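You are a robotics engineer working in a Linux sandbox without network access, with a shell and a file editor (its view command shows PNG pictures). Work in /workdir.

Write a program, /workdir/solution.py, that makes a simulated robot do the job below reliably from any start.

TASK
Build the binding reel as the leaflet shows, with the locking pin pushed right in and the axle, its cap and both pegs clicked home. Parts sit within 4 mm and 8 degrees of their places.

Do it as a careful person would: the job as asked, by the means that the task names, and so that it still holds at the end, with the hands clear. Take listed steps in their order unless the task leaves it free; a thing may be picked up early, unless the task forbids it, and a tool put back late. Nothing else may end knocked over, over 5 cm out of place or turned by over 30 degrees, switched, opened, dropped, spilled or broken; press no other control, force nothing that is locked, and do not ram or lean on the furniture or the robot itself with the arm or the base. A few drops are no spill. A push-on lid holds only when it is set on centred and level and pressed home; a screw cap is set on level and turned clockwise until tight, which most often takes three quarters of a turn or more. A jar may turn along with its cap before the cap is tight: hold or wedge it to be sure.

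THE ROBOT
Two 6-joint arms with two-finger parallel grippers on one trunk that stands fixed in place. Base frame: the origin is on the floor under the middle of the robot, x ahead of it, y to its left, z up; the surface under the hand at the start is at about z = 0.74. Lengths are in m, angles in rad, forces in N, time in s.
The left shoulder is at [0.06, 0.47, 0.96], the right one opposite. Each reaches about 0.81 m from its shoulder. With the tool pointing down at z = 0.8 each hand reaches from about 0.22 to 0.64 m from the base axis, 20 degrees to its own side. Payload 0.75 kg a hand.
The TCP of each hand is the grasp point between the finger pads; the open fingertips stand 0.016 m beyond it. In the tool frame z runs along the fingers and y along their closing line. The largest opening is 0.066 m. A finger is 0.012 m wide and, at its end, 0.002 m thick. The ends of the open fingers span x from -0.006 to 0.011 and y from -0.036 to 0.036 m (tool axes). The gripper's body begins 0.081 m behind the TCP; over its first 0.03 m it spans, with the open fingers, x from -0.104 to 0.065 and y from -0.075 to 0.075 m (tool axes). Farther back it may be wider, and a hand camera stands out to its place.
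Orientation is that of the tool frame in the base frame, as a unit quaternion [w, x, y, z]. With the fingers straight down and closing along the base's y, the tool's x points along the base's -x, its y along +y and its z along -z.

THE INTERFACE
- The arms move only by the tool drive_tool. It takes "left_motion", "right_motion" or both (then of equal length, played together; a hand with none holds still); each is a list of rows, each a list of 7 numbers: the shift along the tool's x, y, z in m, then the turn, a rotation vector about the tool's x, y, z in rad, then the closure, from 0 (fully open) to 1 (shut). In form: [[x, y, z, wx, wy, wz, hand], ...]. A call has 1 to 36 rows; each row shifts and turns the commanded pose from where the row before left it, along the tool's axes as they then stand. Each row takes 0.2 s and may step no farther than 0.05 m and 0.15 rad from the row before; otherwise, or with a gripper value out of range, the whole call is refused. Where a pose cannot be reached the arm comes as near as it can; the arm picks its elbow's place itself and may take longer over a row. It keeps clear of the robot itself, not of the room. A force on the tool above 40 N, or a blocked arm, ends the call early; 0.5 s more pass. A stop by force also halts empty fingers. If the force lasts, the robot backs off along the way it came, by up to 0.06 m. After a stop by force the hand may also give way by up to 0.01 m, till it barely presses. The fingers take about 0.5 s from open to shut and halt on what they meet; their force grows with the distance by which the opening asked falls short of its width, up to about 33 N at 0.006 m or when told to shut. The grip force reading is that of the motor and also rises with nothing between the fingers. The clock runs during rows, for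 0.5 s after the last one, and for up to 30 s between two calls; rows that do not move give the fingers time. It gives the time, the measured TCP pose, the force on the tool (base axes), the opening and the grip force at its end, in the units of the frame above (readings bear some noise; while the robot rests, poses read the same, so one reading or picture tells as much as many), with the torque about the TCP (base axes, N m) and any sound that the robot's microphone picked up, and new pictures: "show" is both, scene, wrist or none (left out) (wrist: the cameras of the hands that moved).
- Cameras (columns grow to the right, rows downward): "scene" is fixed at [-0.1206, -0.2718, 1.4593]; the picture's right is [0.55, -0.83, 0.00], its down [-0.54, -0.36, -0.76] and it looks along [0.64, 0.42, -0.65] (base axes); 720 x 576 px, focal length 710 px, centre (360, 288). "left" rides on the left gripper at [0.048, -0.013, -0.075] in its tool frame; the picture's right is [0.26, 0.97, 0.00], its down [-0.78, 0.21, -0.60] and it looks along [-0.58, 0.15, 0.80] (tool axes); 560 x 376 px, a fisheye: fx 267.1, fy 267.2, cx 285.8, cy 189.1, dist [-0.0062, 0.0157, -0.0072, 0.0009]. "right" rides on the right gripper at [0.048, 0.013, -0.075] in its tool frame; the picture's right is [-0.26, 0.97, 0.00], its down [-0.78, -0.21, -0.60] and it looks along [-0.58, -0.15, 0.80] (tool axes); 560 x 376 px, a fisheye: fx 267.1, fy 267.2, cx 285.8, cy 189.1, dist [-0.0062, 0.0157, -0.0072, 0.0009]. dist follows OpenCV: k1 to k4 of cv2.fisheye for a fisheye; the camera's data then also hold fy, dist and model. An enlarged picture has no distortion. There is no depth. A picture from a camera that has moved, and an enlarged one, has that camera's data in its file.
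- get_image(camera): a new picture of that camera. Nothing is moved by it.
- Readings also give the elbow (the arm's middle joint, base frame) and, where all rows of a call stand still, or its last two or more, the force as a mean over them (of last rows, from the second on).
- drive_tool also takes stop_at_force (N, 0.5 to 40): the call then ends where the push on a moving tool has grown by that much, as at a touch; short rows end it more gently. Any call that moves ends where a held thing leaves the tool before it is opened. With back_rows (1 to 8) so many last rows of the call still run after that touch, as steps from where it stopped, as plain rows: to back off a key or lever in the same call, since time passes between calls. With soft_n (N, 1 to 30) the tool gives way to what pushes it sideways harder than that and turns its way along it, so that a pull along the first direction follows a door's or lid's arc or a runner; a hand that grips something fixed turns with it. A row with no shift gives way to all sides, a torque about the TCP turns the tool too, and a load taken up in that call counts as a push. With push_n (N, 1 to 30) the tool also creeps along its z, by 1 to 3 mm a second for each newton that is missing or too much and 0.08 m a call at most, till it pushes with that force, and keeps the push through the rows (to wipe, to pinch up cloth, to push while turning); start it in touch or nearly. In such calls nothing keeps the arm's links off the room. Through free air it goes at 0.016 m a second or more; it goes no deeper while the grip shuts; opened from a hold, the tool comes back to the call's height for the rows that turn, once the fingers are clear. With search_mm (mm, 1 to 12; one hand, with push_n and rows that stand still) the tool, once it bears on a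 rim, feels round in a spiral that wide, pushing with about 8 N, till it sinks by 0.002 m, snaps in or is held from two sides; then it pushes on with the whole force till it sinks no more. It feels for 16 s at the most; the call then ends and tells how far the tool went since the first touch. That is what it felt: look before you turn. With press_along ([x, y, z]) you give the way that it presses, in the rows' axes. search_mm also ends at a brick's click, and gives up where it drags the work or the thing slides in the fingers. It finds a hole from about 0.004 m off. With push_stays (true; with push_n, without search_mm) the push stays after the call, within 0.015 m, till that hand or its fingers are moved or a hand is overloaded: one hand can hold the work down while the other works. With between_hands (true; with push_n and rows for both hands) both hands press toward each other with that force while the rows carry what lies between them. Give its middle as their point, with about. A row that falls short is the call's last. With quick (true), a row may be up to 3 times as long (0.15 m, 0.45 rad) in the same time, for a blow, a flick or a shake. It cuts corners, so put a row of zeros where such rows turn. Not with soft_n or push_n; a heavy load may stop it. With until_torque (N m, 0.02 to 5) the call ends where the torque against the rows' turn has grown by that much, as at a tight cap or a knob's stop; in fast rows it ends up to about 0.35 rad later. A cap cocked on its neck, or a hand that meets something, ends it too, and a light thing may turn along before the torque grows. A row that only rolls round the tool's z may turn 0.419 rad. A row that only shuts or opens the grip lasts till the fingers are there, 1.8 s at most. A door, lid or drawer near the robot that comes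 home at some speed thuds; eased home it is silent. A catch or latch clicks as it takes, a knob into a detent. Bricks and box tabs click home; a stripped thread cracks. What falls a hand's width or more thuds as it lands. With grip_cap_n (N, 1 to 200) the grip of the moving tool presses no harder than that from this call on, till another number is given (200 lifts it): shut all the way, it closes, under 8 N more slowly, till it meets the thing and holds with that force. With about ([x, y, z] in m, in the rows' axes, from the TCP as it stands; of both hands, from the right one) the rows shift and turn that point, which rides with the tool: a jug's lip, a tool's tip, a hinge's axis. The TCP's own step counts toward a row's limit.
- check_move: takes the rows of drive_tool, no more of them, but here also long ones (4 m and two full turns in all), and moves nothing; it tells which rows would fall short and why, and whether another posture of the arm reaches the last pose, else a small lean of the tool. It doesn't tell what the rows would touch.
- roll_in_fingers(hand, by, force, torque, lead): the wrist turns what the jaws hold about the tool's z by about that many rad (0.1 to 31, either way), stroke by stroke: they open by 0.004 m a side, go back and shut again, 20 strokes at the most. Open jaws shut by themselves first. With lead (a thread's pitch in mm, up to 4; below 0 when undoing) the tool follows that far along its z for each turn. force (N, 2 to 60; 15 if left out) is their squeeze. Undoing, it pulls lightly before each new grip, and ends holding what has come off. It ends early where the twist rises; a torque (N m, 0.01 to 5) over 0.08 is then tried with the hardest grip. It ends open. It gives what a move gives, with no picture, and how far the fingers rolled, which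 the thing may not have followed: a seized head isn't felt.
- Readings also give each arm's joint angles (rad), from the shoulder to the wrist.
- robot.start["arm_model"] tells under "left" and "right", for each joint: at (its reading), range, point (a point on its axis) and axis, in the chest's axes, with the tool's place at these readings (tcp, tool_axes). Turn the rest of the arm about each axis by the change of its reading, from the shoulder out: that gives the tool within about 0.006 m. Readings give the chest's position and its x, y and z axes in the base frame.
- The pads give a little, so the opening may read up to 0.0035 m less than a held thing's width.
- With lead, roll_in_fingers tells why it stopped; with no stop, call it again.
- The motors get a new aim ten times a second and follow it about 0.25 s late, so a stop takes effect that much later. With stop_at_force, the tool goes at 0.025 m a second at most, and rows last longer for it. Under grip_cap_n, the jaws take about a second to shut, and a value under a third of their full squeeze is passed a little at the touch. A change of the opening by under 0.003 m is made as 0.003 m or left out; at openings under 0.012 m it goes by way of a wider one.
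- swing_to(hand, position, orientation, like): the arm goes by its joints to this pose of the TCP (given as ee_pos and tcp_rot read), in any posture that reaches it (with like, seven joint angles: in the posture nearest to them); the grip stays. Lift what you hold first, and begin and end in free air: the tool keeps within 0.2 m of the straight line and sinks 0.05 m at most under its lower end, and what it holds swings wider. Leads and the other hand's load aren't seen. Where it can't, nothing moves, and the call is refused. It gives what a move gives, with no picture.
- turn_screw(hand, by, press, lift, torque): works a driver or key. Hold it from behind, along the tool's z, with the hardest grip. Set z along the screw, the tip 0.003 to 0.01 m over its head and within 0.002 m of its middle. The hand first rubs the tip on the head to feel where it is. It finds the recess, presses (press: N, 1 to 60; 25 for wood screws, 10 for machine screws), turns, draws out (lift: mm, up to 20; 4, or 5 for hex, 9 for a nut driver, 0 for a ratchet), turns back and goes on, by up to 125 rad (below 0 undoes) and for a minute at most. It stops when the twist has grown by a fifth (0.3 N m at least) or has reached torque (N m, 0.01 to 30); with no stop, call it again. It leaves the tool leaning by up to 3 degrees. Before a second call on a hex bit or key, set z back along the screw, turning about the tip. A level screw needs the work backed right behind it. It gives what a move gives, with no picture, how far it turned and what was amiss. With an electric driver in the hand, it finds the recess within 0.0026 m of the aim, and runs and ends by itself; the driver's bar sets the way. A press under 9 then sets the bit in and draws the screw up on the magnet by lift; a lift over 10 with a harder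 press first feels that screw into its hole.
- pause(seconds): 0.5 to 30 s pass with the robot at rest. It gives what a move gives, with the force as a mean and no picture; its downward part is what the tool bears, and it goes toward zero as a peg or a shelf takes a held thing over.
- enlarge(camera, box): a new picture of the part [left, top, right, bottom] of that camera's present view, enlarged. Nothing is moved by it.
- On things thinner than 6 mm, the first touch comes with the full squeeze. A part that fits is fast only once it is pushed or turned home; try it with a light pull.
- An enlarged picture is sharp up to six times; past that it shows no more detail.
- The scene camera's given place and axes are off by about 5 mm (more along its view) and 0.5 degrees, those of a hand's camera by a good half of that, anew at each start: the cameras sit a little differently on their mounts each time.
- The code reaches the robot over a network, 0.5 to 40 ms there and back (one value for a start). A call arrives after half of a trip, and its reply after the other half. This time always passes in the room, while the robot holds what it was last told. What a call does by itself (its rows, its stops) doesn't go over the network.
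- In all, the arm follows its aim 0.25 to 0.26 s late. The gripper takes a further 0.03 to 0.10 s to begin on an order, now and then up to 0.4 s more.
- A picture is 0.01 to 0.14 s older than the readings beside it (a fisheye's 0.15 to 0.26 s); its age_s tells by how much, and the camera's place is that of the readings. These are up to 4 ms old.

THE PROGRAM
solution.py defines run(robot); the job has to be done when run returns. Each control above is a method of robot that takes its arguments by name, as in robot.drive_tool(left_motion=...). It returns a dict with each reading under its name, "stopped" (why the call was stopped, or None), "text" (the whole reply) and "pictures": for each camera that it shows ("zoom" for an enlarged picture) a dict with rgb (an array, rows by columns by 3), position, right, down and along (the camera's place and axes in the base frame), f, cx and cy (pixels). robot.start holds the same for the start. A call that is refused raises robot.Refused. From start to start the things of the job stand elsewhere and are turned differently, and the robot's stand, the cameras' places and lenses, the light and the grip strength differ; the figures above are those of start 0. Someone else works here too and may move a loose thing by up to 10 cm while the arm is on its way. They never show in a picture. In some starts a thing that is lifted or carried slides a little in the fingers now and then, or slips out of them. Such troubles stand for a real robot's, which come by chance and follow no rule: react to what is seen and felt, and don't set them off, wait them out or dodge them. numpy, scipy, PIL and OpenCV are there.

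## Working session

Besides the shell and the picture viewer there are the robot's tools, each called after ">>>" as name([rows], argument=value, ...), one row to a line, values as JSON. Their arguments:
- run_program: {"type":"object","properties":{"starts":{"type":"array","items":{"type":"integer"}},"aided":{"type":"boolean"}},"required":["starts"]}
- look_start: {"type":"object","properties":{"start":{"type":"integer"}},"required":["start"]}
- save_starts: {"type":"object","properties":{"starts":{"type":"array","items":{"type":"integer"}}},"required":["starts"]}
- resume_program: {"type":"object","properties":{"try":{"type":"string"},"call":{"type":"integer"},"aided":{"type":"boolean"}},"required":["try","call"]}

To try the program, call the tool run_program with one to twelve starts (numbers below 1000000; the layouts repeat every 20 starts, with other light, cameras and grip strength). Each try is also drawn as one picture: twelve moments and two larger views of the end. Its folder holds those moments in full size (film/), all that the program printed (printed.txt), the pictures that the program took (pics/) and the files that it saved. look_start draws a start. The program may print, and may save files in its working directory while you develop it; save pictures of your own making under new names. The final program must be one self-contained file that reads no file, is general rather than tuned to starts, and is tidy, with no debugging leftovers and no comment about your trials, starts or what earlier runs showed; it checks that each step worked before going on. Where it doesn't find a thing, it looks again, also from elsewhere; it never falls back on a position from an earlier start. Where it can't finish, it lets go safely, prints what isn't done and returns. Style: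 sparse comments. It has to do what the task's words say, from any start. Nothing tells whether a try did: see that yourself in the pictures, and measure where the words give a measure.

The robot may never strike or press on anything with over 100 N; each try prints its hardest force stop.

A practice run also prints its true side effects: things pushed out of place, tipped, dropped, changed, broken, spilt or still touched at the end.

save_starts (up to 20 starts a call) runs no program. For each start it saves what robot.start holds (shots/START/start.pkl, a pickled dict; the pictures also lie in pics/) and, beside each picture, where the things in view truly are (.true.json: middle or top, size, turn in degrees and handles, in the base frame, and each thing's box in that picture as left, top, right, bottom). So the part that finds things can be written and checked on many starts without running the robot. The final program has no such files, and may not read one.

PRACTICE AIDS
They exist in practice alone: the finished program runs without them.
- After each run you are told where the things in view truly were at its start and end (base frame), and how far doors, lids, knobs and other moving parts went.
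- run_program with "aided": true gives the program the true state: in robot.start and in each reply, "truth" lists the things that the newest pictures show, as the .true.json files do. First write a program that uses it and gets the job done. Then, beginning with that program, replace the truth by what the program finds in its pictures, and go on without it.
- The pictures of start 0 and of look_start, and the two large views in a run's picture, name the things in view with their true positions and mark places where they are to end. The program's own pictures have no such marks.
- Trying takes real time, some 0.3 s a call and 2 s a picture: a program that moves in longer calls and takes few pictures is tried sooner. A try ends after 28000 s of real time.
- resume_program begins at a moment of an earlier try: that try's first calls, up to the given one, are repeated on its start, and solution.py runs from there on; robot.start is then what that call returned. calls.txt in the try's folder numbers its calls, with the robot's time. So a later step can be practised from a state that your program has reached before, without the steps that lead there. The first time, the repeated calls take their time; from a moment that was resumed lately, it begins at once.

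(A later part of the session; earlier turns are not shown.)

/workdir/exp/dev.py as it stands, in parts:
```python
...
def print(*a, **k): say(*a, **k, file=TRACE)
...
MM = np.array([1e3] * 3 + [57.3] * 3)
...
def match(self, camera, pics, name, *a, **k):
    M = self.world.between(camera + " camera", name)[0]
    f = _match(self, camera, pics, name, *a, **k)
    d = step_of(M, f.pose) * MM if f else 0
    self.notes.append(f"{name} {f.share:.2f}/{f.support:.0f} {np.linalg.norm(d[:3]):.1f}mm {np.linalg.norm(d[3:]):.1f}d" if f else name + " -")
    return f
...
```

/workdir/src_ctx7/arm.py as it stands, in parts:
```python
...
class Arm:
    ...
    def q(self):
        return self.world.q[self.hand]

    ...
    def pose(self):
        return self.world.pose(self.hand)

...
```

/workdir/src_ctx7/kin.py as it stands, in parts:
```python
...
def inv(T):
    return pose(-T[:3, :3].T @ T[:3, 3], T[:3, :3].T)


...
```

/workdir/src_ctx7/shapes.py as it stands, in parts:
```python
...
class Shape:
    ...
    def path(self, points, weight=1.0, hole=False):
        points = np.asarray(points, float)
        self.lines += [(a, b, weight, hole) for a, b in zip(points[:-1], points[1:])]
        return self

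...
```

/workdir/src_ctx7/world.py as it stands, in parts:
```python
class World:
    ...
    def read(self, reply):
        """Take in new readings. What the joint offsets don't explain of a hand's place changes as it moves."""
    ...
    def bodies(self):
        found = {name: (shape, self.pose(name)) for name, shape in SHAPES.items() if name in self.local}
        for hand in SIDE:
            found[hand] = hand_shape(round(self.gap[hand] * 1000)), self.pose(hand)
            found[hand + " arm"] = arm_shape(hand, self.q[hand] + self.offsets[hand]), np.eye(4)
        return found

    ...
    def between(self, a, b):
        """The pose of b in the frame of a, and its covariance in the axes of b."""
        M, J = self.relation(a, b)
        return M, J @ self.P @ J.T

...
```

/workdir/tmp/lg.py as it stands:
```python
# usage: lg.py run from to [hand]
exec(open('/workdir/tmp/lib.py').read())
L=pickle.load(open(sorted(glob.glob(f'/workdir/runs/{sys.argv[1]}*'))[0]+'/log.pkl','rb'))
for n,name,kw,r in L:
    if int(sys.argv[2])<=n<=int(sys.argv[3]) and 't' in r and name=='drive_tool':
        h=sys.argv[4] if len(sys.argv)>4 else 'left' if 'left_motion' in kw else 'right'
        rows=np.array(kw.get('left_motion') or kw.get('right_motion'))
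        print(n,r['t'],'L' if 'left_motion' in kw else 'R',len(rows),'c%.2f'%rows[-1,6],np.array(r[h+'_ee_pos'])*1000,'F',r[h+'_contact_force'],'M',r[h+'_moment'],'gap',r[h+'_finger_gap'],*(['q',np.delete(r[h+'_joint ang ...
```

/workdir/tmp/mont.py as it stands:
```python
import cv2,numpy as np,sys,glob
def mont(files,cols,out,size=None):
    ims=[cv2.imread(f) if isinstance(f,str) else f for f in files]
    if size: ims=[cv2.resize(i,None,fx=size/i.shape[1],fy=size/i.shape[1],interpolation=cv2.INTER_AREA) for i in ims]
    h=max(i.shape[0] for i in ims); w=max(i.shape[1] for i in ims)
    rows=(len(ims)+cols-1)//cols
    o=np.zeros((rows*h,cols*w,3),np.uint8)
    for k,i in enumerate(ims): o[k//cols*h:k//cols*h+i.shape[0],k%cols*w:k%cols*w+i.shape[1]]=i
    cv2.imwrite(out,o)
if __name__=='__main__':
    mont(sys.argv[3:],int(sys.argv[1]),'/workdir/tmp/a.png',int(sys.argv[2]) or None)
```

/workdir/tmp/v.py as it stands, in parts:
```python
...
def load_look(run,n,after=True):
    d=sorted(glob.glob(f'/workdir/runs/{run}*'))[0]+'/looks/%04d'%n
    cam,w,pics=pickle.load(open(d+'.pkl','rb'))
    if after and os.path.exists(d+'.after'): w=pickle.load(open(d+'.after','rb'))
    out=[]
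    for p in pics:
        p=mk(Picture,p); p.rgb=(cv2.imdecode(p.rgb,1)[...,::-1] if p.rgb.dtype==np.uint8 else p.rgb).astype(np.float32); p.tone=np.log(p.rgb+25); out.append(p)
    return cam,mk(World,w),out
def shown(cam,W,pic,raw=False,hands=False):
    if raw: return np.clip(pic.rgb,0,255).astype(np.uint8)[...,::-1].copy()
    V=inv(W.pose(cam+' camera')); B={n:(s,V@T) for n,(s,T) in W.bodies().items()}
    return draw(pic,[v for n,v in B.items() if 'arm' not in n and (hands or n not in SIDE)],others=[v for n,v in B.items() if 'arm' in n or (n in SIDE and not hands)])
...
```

View /workdir/tmp/a.png

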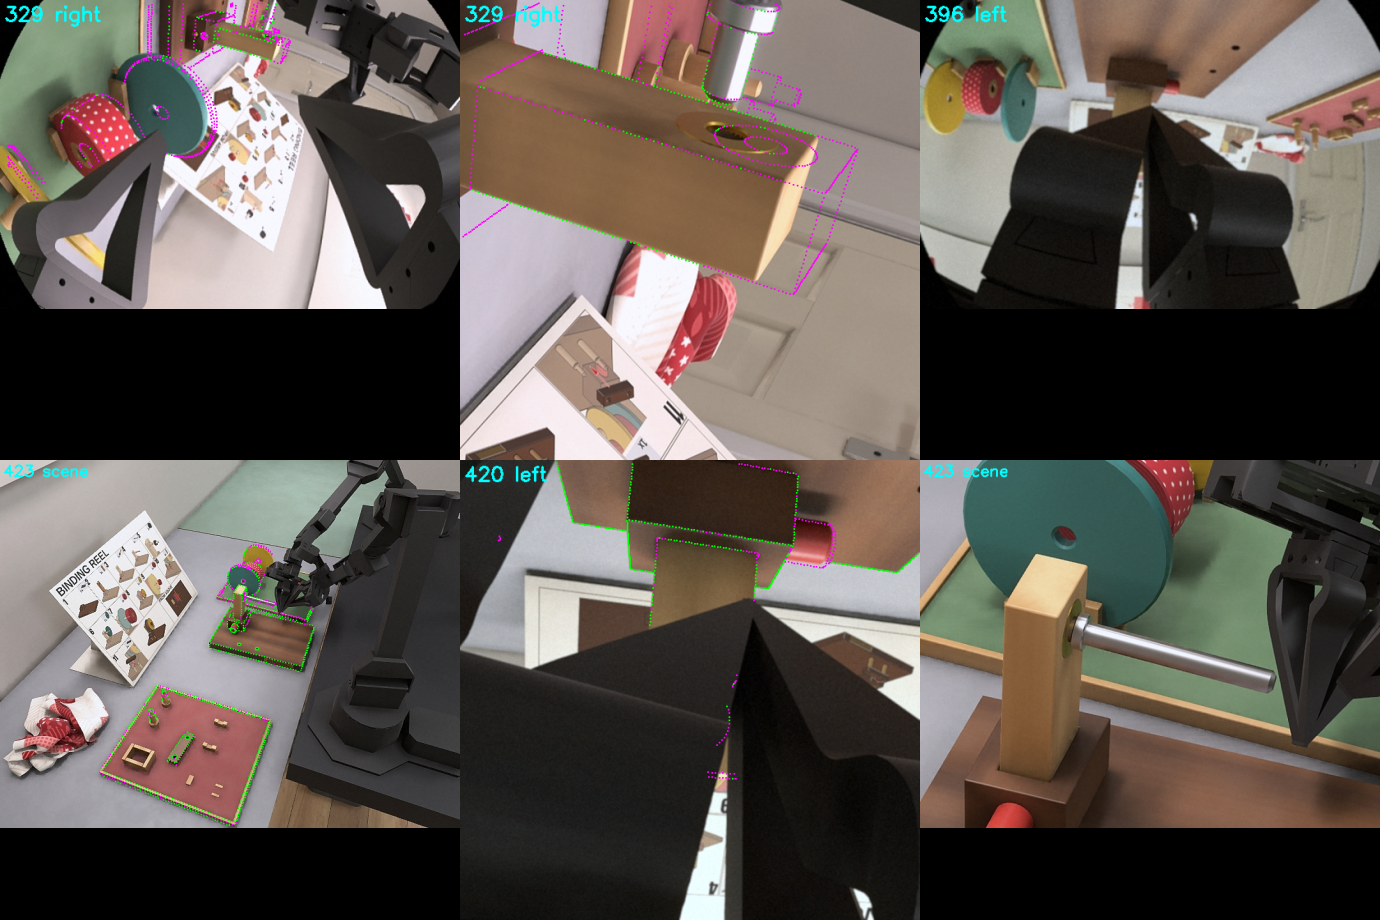

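```bash
cd /workdir; grep -E "^ #[0-9]+ (find )?r[: ]|Trying|shove" runs/040_start50/trace.txt | cut -c1-170 | head -24; cat > tmp/q.py <<'EOF'
exec(open('/workdir/tmp/v.py').read().split("if __na"+"me__")[0])
for n,after in ((329,False),(329,True),(369,True),(420,True)):
    cam,W,pics=load_look('040_start50',n,after)
    M,c=W.between('right camera','post'); print(n,after,np.sqrt(np.diag(c))*MM, 'offs',W.offsets['right']*1000, np.sqrt(np.diag(W.P)[W.slot['right joints']])*1000, W.q['right'])
cam,W,pics=load_look('040_start50',329,False); V=inv(W.pose('right camera')); B={n:(s,V@T) for n,(s,T) in W.bodies().items()}
ims=[shown(cam,W,p) for p in pics]; mont(ims,2,'/workdir/tmp/a.png',600)
EOF
rm tmp/a.png; python3 tmp/q.py; cat src/shapes.py
```

```text
 #8 r: right 0.87/610 3.5mm 0.8d
 #15 r: 
 #17 find r green tray True 0.86/193 0.69/142 0.65/157 0.05/17 0.03/9 0.01/6 0.01/6 0.02/8 err [1.45 2.14 0.01]
  shove left [ 0.13-0.06j -0.92-0.39j  0.04+0.j  ] [-0.23 -0.23 -0.94] end [ 0.37 -1.32  6.08] [7.9, -10.3, 3.1]
  shove left [0.11+0.09j 0.2 -0.98j 0.06+0.j  ] [ 0.  0. -1.] end [0.07 4.92 3.06] [8.8, -1.1, 2.8]
  shove left [-0.11-0.09j -0.2 +0.98j  0.06+0.j  ] [-0.13 -0.56 -0.82] end [3.34 4.14 1.67] [-8.9, 4.9, 3.6]
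  shove left [0.11+0.09j 0.39-0.92j 0.06+0.j  ] [-0.17  0.1  -0.98] end [1.58 1.23 3.06] [6.9, -9.3, 0.4]
  shove left [-0.06-0.09j  0.39+0.92j  0.06+0.j  ] [-0.01 -0.37 -0.93] end [-8.37  0.83 -4.43] [-4.0, 8.6, 1.5]
  shove left [-0.13+0.j   0.98-0.2j  0.03+0.j ] [-0.02  0.33 -0.94] end [0.75 4.69 2.48] [15.2, 1.6, 3.3]
  shove left [-0.11-0.09j  0.39+0.92j  0.06+0.j  ] [-0.09 -0.36 -0.93] end [-6.92 65.94 -1.79] [1.8, 0.0, -0.4]
Trying again: the base didn't slide as expected.
  shove left [-0.06-0.09j  0.2 +0.98j  0.06+0.j  ] [-0.03 -0.37 -0.93] end [-4.97  5.98 -3.19] [-1.6, 15.6, 2.6]
Trying again: the fingers missed the pin.
 #329 r: base 0.44/120 34.6mm 3.6d; base 0.44/120 34.5mm 3.7d; base 0.44/120 34.6mm 3.7d; post 0.58/277 41.3mm 4.5d; post 0.55/272 37.5mm 2.9d; axle 0.24/56 4.0mm 3.7d; a
 #340 r: base 0.08/20 0.3mm 0.1d; base 0.43/73 18.3mm 0.7d; base 0.44/80 16.1mm 1.0d; post 0.43/243 2.8mm 0.5d; post 0.43/241 1.4mm 2.0d; post 0.76/399 10.4mm 0.7d; axle 
 #351 r: base 0.12/32 2.0mm 0.3d; base 0.53/100 14.2mm 1.0d; base 0.82/123 16.2mm 1.5d; post 0.80/445 7.0mm 1.3d; axle 0.66/156 0.9mm 2.2d; axle 0.77/173 7.3mm 5.3d
 #363 r: base 0.12/34 1.2mm 0.1d; base 0.87/154 14.4mm 1.2d; post 0.77/447 2.8mm 0.3d; axle 0.66/163 4.6mm 1.0d; axle 0.68/162 4.6mm 2.2d
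Trying again: no room to hold the base down.
Trying again: the right arm fell short.
Trying again: the right arm fell short.
Trying again: the right arm was stopped: stopped in row 3 (right hand): the force on the tool passed its limit at 40 N (the readings are from after the stop); the command
329 False [12.67  6.9   5.85  0.89  0.73  1.32] offs [ 4.02 -7.09  1.76 51.29 35.57 38.8 ] [14.14  7.71 12.61 15.4  10.65 16.74] [ 0.72  0.5   1.95  2.03  0.75 -1.45]
329 True [0.38 1.02 0.56 0.26 0.17 0.22] offs [-31.22 -22.63  35.19  86.04   9.99  -9.01] [2.16 5.56 6.97 3.29 3.61 6.06] [ 0.72  0.5   1.95  2.03  0.75 -1.45]
369 True [0.28 0.71 0.13 0.11 0.1  0.24] offs [-36.68 -34.52  44.7   90.57  10.16 -12.1 ] [2.07 4.85 6.56 3.23 3.44 5.64] [ 0.72  0.51  1.94  2.03  0.74 -1.45]
420 True [1.57 1.58 1.85 0.4  0.78 0.6 ] offs [-36.51 -35.47  45.33  90.4   10.18 -12.34] [2.05 4.84 6.55 3.23 3.43 5.63] [1.13 0.88 1.23 0.61 0.36 1.43]


Solid = namedtuple("Solid", "planes colour points middle radius")


class Shape:
    """Convex solids that hide things, and the lines, rings and tubes that show as edges."""

    def __init__(self, tolerance=0.0001):
        self.solids, self.lines, self.rings, self.tubes, self.tolerance = [], [], [], [], tolerance

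    def hull(self, points, colour):
        points = np.asarray(points, float)
        planes = np.unique(ConvexHull(points).equations.round(6), axis=0)
        middle = points.mean(0)
        self.solids.append(Solid(planes, colour, points, middle, np.linalg.norm(points - middle, axis=1).max()))
        return self

    def path(self, points, weight=1.0, hole=False):
        points = np.asarray(points, float)
        self.lines += [(a, b, weight, hole) for a, b in zip(points[:-1], points[1:])]
        return self

    def frame(self, x, y, z, weight=1.0, hole=False):
        return self.path([(x[i], y[j], z) for i, j in ((0, 0), (1, 0), (1, 1), (0, 1), (0, 0))], weight, hole)

    def block(self, x, y, z, colour):
        return self.hull([(a, b, c) for a in x for b in y for c in z], colour)

    def beam(self, a, b, half):
        corners = aim((0, 0, 0), b - a, (0.6, 0.8, 0.01))[:3, :2] @ [[1, 1, -1, -1], [1, -1, 1, -1]] * half
        return self.hull(np.vstack([a + corners.T, b + corners.T]), BLACK)

    def box(self, x, y, z, colour, foot=1.0, top=1.0, sides=1.0):
        self.block(x, y, z, colour).frame(x, y, z[1], top).frame(x, y, z[0], foot)
        for a in x:
            for b in y:
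                self.path([(a, b, z[0]), (a, b, z[1])], sides)
        return self

    def ring(self, centre, axis, radius, weight=1.0, hole=False):
        u = unit(np.cross(axis, X if abs(axis[0]) < 0.9 else Y))
        self.rings.append((np.asarray(centre, float), u * radius, np.cross(axis, u) * radius, weight, hole))
        return self

    def bore(self, centre, axis, radius, weight=1.0):
        return self.ring(centre, axis, radius, weight, True)

    def rod(self, z, radius, colour, bevel=(0, 0), ends=(1.0, 1.0), centre=(0, 0)):
        """A cylinder along z with bevelled ends; `ends` weighs the edges at either end."""
        c = np.r_[centre, 0.0]
        profile = [(z[0], radius - bevel[0]), (z[0] + bevel[0], radius), (z[1] - bevel[1], radius),
                   (z[1], radius - bevel[1])]
        a = np.linspace(0, 2 * np.pi, 32 if radius > 0.02 else 16, endpoint=False)
        self.hull([c + (r * np.cos(t), r * np.sin(t), h) for h, r in set(profile) for t in a], colour)
        for (h, r), weight in dict(zip(profile, np.repeat(ends, 2))).items():
            self.ring(c + Z * h, Z, r, weight)
        self.tubes.append((c, profile[1][0], profile[2][0], radius))
        return self

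    @cached_property
    def corners(self):
        return np.vstack([s.points for s in self.solids])

    @cached_property
    def middle(self):
        return (self.corners.min(0) + self.corners.max(0)) / 2

    @cached_property
    def radius(self):
        return np.linalg.norm(self.corners - self.middle, axis=1).max()

    def edges(self, eye, step):
        """Points on the edges as seen from `eye`: place, direction, weight, hole flag, edge number."""
        lines = list(self.lines)
        for c, z0, z1, radius in self.tubes:
            e = (eye - c)[:2]
            d = np.hypot(*e)
            if d > 1.2 * radius:
                for k in (1, -1):
                    a = np.arctan2(e[1], e[0]) + k * np.arccos(radius / d)
                    p = c + radius * np.array([np.cos(a), np.sin(a), 0])
                    lines.append((p + Z * z0, p + Z * z1, 1.0, False))
        out = []
        for a, b, weight, hole in lines:
            n = int(np.clip(np.linalg.norm(b - a) / step, 2, 150))
            t = (np.arange(n)[:, None] + 0.75) / (n + 0.5)
            out.append(np.c_[a + t * (b - a), np.tile(np.r_[unit(b - a), weight, hole, len(out)], (n, 1))])
        for c, u, v, weight, hole in self.rings:
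            n = int(np.clip(2 * np.pi * np.linalg.norm(u) / step, 12, 240))
            t = np.arange(n)[:, None] * 2 * np.pi / n
            out.append(np.c_[c + np.cos(t) * u + np.sin(t) * v, unit(np.cos(t) * v - np.sin(t) * u),
                             np.tile([weight, hole, len(out)], (n, 1))])
        out = np.vstack(out)
        out = out[out[:, 6] > 0]
        return out[:, :3], out[:, 3:6], out[:, 6], out[:, 7] > 0, out[:, 8].astype(int)

    def first_hit(self, eye, rays):
        """Distance along each ray to the shape (inf if missed) and the colour that it meets."""
        best, colour = np.full(len(rays), np.inf), np.zeros(len(rays), int)
        to = np.array([s.middle for s in self.solids]) - eye
        near = (to ** 2).sum(1) - np.maximum(rays @ to.T, 0) ** 2 < [s.radius ** 2 for s in self.solids]
        for k in np.flatnonzero(near.any(0)):
            planes, i = self.solids[k].planes, np.flatnonzero(near[:, k])
            slope = rays[i] @ planes[:, :3].T
            t = -(planes[:, :3] @ eye + planes[:, 3]) / np.where(np.abs(slope) < 1e-9, 1e-9, slope)
            enter = np.where(slope < -1e-9, t, -np.inf).max(1)
            leave = np.where(slope > -1e-9, t, np.inf).min(1)
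            hit = (enter < leave) & (enter > 0) & (enter < best[i])
            best[i[hit]], colour[i[hit]] = enter[hit], self.solids[k].colour
        return best, colour

    def clearance(self, points, far=0.05):
        """A lower bound on each point's distance from the shape, below 0 inside and `far` at the most."""
        out = np.full(len(points), far)
        for s in self.solids:
            i = np.flatnonzero(((points - s.middle) ** 2).sum(1) < (s.radius + far) ** 2)
            if len(i):
                out[i] = np.minimum(out[i], (points[i] @ s.planes[:, :3].T + s.planes[:, 3]).max(1))
        return out

    @cached_property
    def skin(self):
        """Points spread over the surface."""
        points = []
        for s in self.solids:
            for a, b, c in s.points[ConvexHull(s.points).simplices]:
                n = int(np.linalg.norm([b - a, c - a, c - b], axis=1).max() / 0.01) + 1
                u, v = np.nonzero(np.add.outer(range(n + 1), range(n + 1)) <= n)
                points.append(a + np.outer(u / n, b - a) + np.outer(v / n, c - a))
        points = np.vstack(points)
        points = points[np.argsort(-np.linalg.norm(points - points.mean(0), axis=1))]
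        return points[np.unique(np.floor(points / 0.009), axis=0, return_index=True)[1]]
```

View /workdir/tmp/a.png

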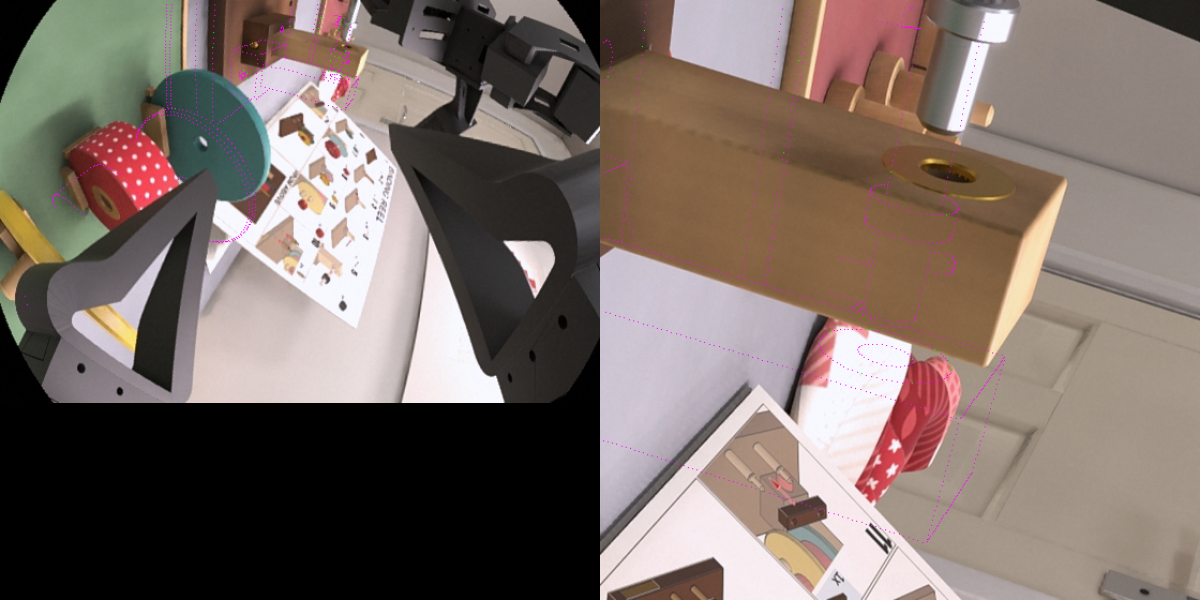

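```bash
cd /workdir; s(){ awk "/$2/{f=1} f{print} /$3/{if(f) exit}" runs/040_start$1/trace.txt | cut -c1-${4:-190}; }; s 50 "^fetch pin" "^place pin" 170; echo; s 49 "^fetch roll" "== roll" 200 | grep -v "^  press"; echo; s 55 "^fetch post" "couldn't be" 200; echo; s 46 "^fetch crank" "^place crank" 200
```

```text
fetch pin from red tray left 0.32 [ 0.47 -0.01 -0.88]
 #204 l: red tray 0.65/190 1.4mm 0.6d; red tray 0.64/190 1.7mm 0.6d; pin 0.19/91 7.4mm 5.0d; pin 0.36/126 8.4mm 7.3d; pin 0.81/235 29.6mm 4.6d
   #206 drive_tool ['stopped in row 2 (left hand): the force on the tool passed its limit at 41 N (the readings are from after the stop); the commanded pose is now the me
   #209 drive_tool ['stopped in row 2 (left hand): the force on the tool passed its limit at 44 N (the readings are from after the stop); the commanded pose is now the me
  trim 3.7163297986089345
  gap 0.0248 off [-2.19  1.47 -1.97 -1.14 -0.4  -0.05]
Trying again: the fingers missed the pin.
fetch pin from red tray left 0.24 [-0.04 -0.   -1.  ]
 #221 l: red tray 0.80/328 1.6mm 0.4d; pin 0.78/390 2.9mm 1.3d
  trim 0.6205881592542746
  gap 0.0165 off [-1.02 -0.65  0.33  0.11 -0.18 -0.26]
 #228 l: pin 0.81/350 4.1mm 2.6d
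  in hand [ 3.92 -0.52  0.58 -0.21 -2.78  0.19]
place pin 0.45 [-0.5  -0.05 -0.87]

fetch roll from green tray left 0.18 [ 0.77 -0.01 -0.64]
 #433 l: green tray 0.72/154 1.9mm 0.3d; roll 0.67/261 0.8mm 0.2d
  trim 0.73381166672136
  gap 0.031 off [-0.22  0.65 -0.21  0.21  0.07  0.03]
 #444 l: roll 0.67/265 1.0mm 0.9d
  in hand [ 0.71  0.27 -0.52 -0.58  0.36 -0.56]
place roll 0.37 [ 0.05 -1.    0.01]
 #450 l: post -; axle 0.74/164 0.5mm 0.3d; roll 0.68/234 2.1mm 1.7d
 #454 s: post 0.82/75 0.2mm 0.0d; axle 0.85/197 0.3mm 0.1d; roll 0.80/467 2.4mm 1.9d
 #457 l: post 0.74/12 0.6mm 0.1d; axle 0.80/194 0.4mm 0.1d; roll 0.65/237 1.6mm 1.5d; roll 0.66/239 1.7mm 1.7d
  miss [-3.87  4.69 13.68] [-3.02 -6.68  0.78] ['scene', 'left']
   #458 drive_tool ['stopped in row 4 (left hand): the force on the tool passed its limit at 45 N (the readings are from after the stop); the commanded pose is now the measured one'] stopped in row 4 
Trying again: the left arm was stopped: stopped in row 4 (left hand): the force on the tool passed its limit at 45 N (the readings are from after the stop); the commanded pose is now the measured one.
place roll 0.43 [ 0.05 -0.99 -0.14]
 #466 l: post -; axle 0.75/170 0.4mm 0.1d; roll 0.66/201 0.2mm 0.1d; roll 0.67/207 2.1mm 1.7d
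 #470 s: post 0.84/75 0.1mm 0.0d; axle 0.84/198 0.2mm 0.1d; roll 0.81/272 3.3mm 2.8d
 #473 l: post -; axle 0.83/212 0.2mm 0.2d; roll 0.64/257 1.5mm 0.2d; roll 0.64/256 1.6mm 0.2d
  miss [-1.25  0.43  4.69] [ 0.49 -0.18  1.44] ['scene', 'left']
  trim 0.4934268249343573
 #481 l: post 0.44/28 0.3mm 0.2d; post 0.43/28 0.6mm 0.4d; post 0.43/28 0.8mm 0.7d; axle 0.85/143 0.0mm 0.3d; roll 0.59/256 0.8mm 0.7d; roll 0.63/262 0.1mm 0.1d
  engaged [-1.19 -0.94 46.67]
 #491 l: post 0.37/65 2.7mm 0.5d; post 0.38/67 3.0mm 0.6d; post 0.37/66 3.6mm 0.8d; axle 0.82/64 0.5mm 0.2d; roll 0.63/256 1.9mm 0.1d; roll 0.63/256 1.9mm 0.1d
 #494 s: post 0.79/328 1.3mm 0.6d; axle 0.69/151 0.6mm 0.1d; roll 0.77/440 1.1mm 0.2d
  proud 19.3600474116232 [ 0.85  0.04 19.36  0.06 -0.31  0.  ] False
  TRUE roll age 0 [21.85  0.02 -2.  ] tilt 91 base [0.386, 0.211, 0.766] -177.0
== roll call 494 t 727.3 real 1710 cpu 143

fetch post from red tray left 0.98 [ 0.42  0.   -0.91]
 #79 l: red tray 0.92/305 0.7mm 0.2d; post 0.88/537 1.1mm 0.5d
  trim 0.9101294383436974
  gap 0.0232 off [ 0.15  0.8  -0.28  0.18 -0.39  0.17]
INJECTED lift 1 [0.58 0.61 0.87]
Trying again: injected drop.
place post 0.87 [-0.04 -0.43 -0.9 ]
 #93 l: base 0.70/393 1.3mm 0.5d; post 0.34/290 21.8mm 18.0d; post 0.37/202 21.0mm 15.5d; post 0.27/236 30.4mm 24.2d
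 #96 s: base 0.66/111 0.7mm 0.1d; base 0.67/111 0.8mm 0.1d; post -
 #100 r: base 0.84/928 11.5mm 1.1d; post 0.18/85 14.6mm 9.1d; post 0.19/87 14.6mm 9.1d; post 0.10/65 23.5mm 26.5d
SEARCH base [0.44 0.14 0.77]
 #104 find s base True 0.94/118 0.70/88 0.41/76 0.57/99 0.25/70 0.29/69 0.36/105 0.35/101 err [ 4.39  1.05 -0.86]
 #107 r: red tray -; green tray 0.85/178 0.7mm 0.6d
 #110 find r base True 0.96/650 0.64/458 0.05/46 0.09/80 0.35/220 0.62/260 0.06/54 0.03/43 err [ 4.06  1.44 -0.73]
base off [ 6.07 -8.41  1.  ] 0.62 0.63
== slid call 110 t 242.1 real 617 cpu 72
Trying again: the post and its place couldn't be seen together.

fetch crank disc from green tray right 0.53 [ 0.17  0.01 -0.98]
 #466 r: green tray 0.79/290 0.9mm 0.4d; crank disc 0.80/614 1.1mm 0.2d
  trim 0.23235873684067657
  gap 0.0069 off [-0.38  0.15  0.06  0.18 -0.16  0.1 ]
   #470 drive_tool ['stopped in row 6 (right hand): the held thing left the tool; the commanded pose is now the measured one'] stopped in row 6 (right hand): the held thing left the tool; the commande
Trying again: the right arm was stopped: stopped in row 6 (right hand): the held thing left the tool; the commanded pose is now the measured one.
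SEARCH crank disc [ 0.51 -0.2   0.85]
 #477 find s crank disc True 0.84/181 0.85/182 0.18/42 0.10/22 0.15/38 0.13/34 0.27/59 0.11/29 err [ 0.09 -7.78  8.22]
 #481 r: base -; red tray -; green tray 0.90/223 0.8mm 0.2d
 #484 find r crank disc True 0.83/669 0.81/660 0.35/265 0.11/109 0.02/37 0.02/36 0.02/34 0.05/31 err [ 1.71 -4.12 -0.55]
fetch crank disc from None right 0.53 [ 0.17  0.01 -0.98]
 #489 r: crank disc 0.79/609 0.2mm 0.2d
  trim 0.7907618450354397
  gap 0.0069 off [ 0.48 -0.68 -0.21 -0.1  -0.15 -0.01]
 #500 r: crank disc 0.78/446 1.0mm 0.7d
  in hand [-0.38  0.85 -0.28  0.23  0.38  0.38]
place crank disc 0.4 [ 0.09  0.64 -0.76]
```

```bash
cd /workdir; rm -f tmp/a.png; python3 tmp/v.py 040_start50 460 204:1b 204:1 221:1 >/dev/null; cp tmp/a.png tmp/b.png; python3 tmp/v.py 040_start49 460 454:0h 457:0r 454:1r; python3 -c "
import cv2,numpy as np
cv2.imwrite('/workdir/tmp/a.png',np.vstack([cv2.imread('/workdir/tmp/b.png'),cv2.imread('/workdir/tmp/a.png')]))"; python3 tmp/lg.py 040_start49 445 460; python3 tmp/lg.py 040_start50 199 212; grep -a "locking pin" runs/040_start50/printed.txt | head -2; python3 - <<'EOF'
import pickle
L=pickle.load(open('/workdir/runs/040_start50/log.pkl','rb'))
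last=None
for n,name,kw,r in L[:240]:
    for t in r.get('truth') or []:
        if t['name']=='locking pin' and (t['centre'],t['yaw'])!=last: last=(t['centre'],t['yaw']); print(n,last,t.get('tilt'))
EOF
```

```text
445 670.9 R 21 c1.00 [ 308.2 -521.3 1040.8] F [1.2, -0.1, 0.1] M [0.01, 0.04, -0.01] gap 0.0   
446 679.4 L 36 c1.00 [272.  178.  996.5] F [-0.3, -0.7, 0.7] M [0.1, -0.06, 0.01] gap 0.031   
447 682.6 L 13 c1.00 [298.5 218.  849. ] F [1.7, -0.7, 1.5] M [0.21, -0.04, -0.03] gap 0.031   
451 685.6 L 4 c1.00 [313.3 222.6 852.7] F [-13.8, 4.1, 26.0] M [3.57, 1.46, 1.56] gap 0.031   
458 690.3 L 5 c1.00 [315.2 223.1 853.8] F [1.1, -0.6, 1.1] M [0.26, 0.03, 0.06] gap 0.031 the force on the tool passed its limit a  
459 691.3 L 2 c1.00 [315.  223.  853.8] F [-0.2, -0.2, -1.1] M [-0.05, 0.03, 0.08] gap 0.031   
460 693.1 L 6 c1.00 [300.6 216.6 848.7] F [1.0, -0.7, -6.1] M [-0.1, -0.01, -0.03] gap 0.031   
200 356.9 L 3 c0.61 [428.2 197.4 930.6] F [-0.6, -0.8, -2.2] M [-0.1, -0.07, 0.04] gap 0.0262   
201 362.0 L 21 c0.61 [294.2 677.7 818. ] F [-0.6, 0.1, 1.0] M [-0.05, -0.04, -0.05] gap 0.0262   
205 366.4 L 7 c0.61 [286.5 677.7 767.8] F [-9.6, -8.5, 20.9] M [0.21, 0.2, 0.09] gap 0.025   
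206 367.5 L 2 c0.61 [288.8 679.8 768. ] F [-2.2, -2.2, 6.9] M [-0.02, 0.04, 0.04] gap 0.0255 the force on the tool passed its limit a  
207 368.5 L 2 c0.61 [288.8 681.  767.1] F [-7.6, -6.8, 24.8] M [0.18, 0.2, 0.09] gap 0.0248   
208 369.4 L 2 c0.61 [288.8 681.  767. ] F [-8.5, -8.3, 31.1] M [0.3, 0.13, 0.17] gap 0.0253   
209 370.4 L 2 c0.61 [288.3 680.7 765. ] F [-0.8, -1.1, 2.0] M [-0.15, 0.02, -0.03] gap 0.0265 the force on the tool passed its limit a  
210 371.4 L 2 c0.61 [288.8 680.6 765.2] F [-3.2, -2.4, 9.4] M [-0.29, 0.01, -0.09] gap 0.0267   
211 372.3 L 2 c0.61 [288.7 680.5 765.2] F [-1.0, -1.6, 9.9] M [-0.17, 0.06, 0.0] gap 0.0265   
212 373.6 L 3 c1.00 [288.8 680.3 765.2] F [-1.4, -2.0, 10.4] M [-0.21, 0.07, 0.07] gap 0.0248   
1 ([0.332, 0.665, 0.757], -90.0) 90
201 ([0.301, 0.663, 0.755], -91.0) 86
208 ([0.302, 0.663, 0.755], -91.0) 86
209 ([0.301, 0.663, 0.755], -90.0) 86
224 ([0.302, 0.662, 0.755], -90.0) 86
225 ([0.302, 0.663, 0.805], -90.0) 86
226 ([0.302, 0.663, 0.806], -90.0) 86
229 ([0.425, 0.288, 0.776], 179.0) 91
233 ([0.428, 0.264, 0.777], 178.0) 91
240 ([0.427, 0.261, 0.776], -178.0) 90
```

View /workdir/tmp/a.png

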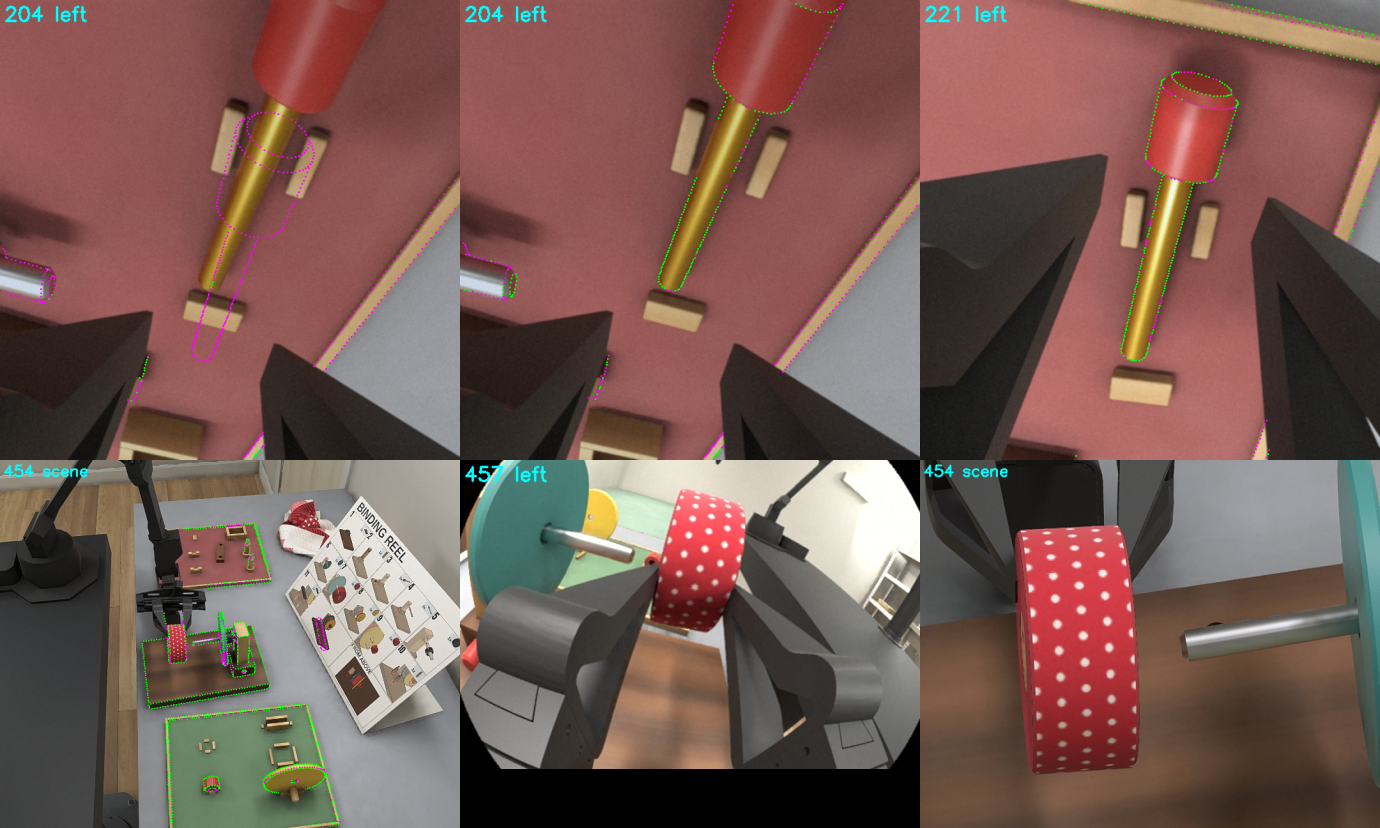

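```bash
cd /workdir; cat tmp/lib.py; cat > tmp/cases.py <<'EOF'
# collects all find calls with the truth at that time
import re,glob,pickle,os,json
TRUE = {"reel base": "base", "reel post": "post", "locking pin": "pin", "binding roll": "roll", "guide bar": "bar",
        "reel axle": "axle", "axle cap": "cap", "guide peg": "peg", "green parts tray": "green tray", "red parts tray": "red tray"}
out=[]
for d in sorted(glob.glob('/workdir/runs/0[34]*_start*')+glob.glob('/workdir/runs/05*_start*')):
    if os.path.basename(d)<'037' or not os.path.exists(d+'/log.pkl'): continue
    L=pickle.load(open(d+'/log.pkl','rb'))
    for line in open(d+'/trace.txt'):
        m=re.match(r' #(\d+) find (\w) (.+) (True|False) ',line)
        if not m: continue
        n,name=int(m[1]),m[3]; key='peg' if 'peg' in name else name
        seen=[(k,[t for t in r['truth'] if TRUE.get(t['name'],t['name'])==key]) for k,_,_,r in L if r.get('truth')]
        seen=[(k,t) for k,t in seen if t]
        near=[t for k,t in seen if n-3<=k<=n+45]
        ts=[t['centre'] for tt in near[:12] for t in tt]
        out.append(dict(run=os.path.basename(d),n=n,cam=m[2],name=name,old=m[4],truth=sorted(set(map(tuple,ts))),info=[(t['yaw'],t.get('tilt')) for t in (near[0] if near else [])]))
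json.dump(out,open('/workdir/tmp/cases.json','w'))
from collections import Counter
print(len(out),Counter(c['name'] for c in out))
for k,v in Counter((c['run'],c['name']) for c in out if c['name'] not in('bar','base','red tray','green tray')).items(): print(k,v,[c for c in out if (c['run'],c['name'])==k][0]['truth'][:3],[c for c in out if (c['run'],c['name'])==k][0]['info'])
EOF
python3 tmp/cases.py; du -sh runs; df -h /workdir | tail -1
```

```text
import os,json,glob,pickle,sys,time
for f in os.environ.get('MODS','kin shapes colours vision parts world arm eyes find plan slide fitting job').split():
    if os.path.exists(f'/workdir/src/{f}.py'): exec(compile(open(f'/workdir/src/{f}.py').read(),f,'exec'))
sys.path.insert(0,'/workdir/tmp')
from mont import mont
np.set_printoptions(suppress=True,linewidth=200,precision=2)
def loadpic(png):
    d=json.load(open(png[:-4]+'.json')); d['rgb']=cv2.imread(png)[...,::-1]; return Picture(d)
def draw(pic,items,scale=1,others=(),im=None):
    if im is None: im=cv2.resize(np.clip(pic.rgb,0,255).astype(np.uint8)[...,::-1],None,fx=scale,fy=scale,interpolation=cv2.INTER_CUBIC)
    for k,(shape,M) in enumerate(items):
        e=visible_edges(pic,shape,M,[o for j,o in enumerate(items) if j!=k]+list(others),4.0)
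        if not len(e['p']): continue
        o,s=edge_peaks(pic,e,3,1)
        for p,oo,ss in zip(e['px'],o[:,0],s[:,0]):
            q=np.round((p+0.5)*scale-0.5).astype(int)
            im[max(q[1],0):q[1]+1+(scale>1),max(q[0],0):q[0]+1+(scale>1)]=(0,255,0) if abs(oo)<1 and ss>.15 else (255,0,255)
    return im
def hitz(pic,px,z,C=None):
    C=pic.pose if C is None else C
    r=pic.rays(px)@C[:3,:3].T
    return C[:3,3]+r*((z-C[2,3])/r[...,2:])
MM = np.array([1e3] * 3 + [57.3] * 3)
529 Counter({'first peg': 103, 'base': 91, 'green tray': 82, 'red tray': 73, 'bar': 71, 'second peg': 58, 'crank disc': 18, 'cap': 9, 'axle': 9, 'roll': 8, 'plain disc': 5, 'pin': 2})
('037_start21', 'cap') 2 [(0.337, 0.127, 0.772)] [(-79.0, 180)]
('037_start27', 'cap') 7 [(0.474, 0.107, 0.776)] [(83.0, 90)]
('038_start21', 'second peg') 2 [(0.447, 0.202, 0.747), (0.468, 0.144, 0.778)] [(126.0, 1), (57.0, 90)]
('038_start30', 'pin') 2 [(0.361, 0.667, 0.757)] [(-89.0, 90)]
('038_start31', 'second peg') 3 [(0.42, 0.24, 0.779), (0.451, 0.287, 0.747)] [(-170.0, 0), (-70.0, 90)]
('039_start21', 'crank disc') 8 [(0.489, 0.206, 0.779)] [(26.0, 0)]
('039_start22', 'crank disc') 8 [(0.336, 0.208, 0.771)] [(87.0, 161)]
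('039_start22', 'roll') 8 [(0.382, 0.193, 0.786)] [(58.0, 167)]
('039_start22', 'plain disc') 5 [(0.307, 0.171, 0.77)] [(106.0, 174)]
('040_start41', 'axle') 2 [(0.375, 0.05, 0.769)] [(83.0, 92)]
('040_start44', 'axle') 2 [(0.448, 0.512, 0.765)] [(-90.0, 90)]
('040_start46', 'crank disc') 2 [(0.52, -0.204, 0.803)] [(-176.0, 90)]
('040_start46', 'first peg') 49 [(0.544, 0.41, 0.776), (0.544, 0.47, 0.776)] [(-90.0, 0), (-90.0, 0)]
('040_start47', 'first peg') 51 [(0.581, 0.46, 0.776), (0.586, 0.52, 0.776)] [(-95.0, 0), (-95.0, 0)]
('040_start52', 'axle') 5 [(0.409, 0.418, 0.747)] [(66.0, 92)]
('040_start52', 'second peg') 50 [(0.491, 0.273, 0.778), (0.59, 0.509, 0.776)] [(127.0, 1), (-89.0, 0)]
('040_start55', 'first peg') 3 [(0.539, 0.514, 0.755), (0.577, 0.43, 0.76)] [(-23.0, 90), (-6.0, 102)]
('040_start55', 'second peg') 3 [(0.539, 0.514, 0.755), (0.577, 0.43, 0.76)] [(-23.0, 90), (-6.0, 102)]
7.0G	runs
/dev/vda        252G  8.9G   73G  11% /
```

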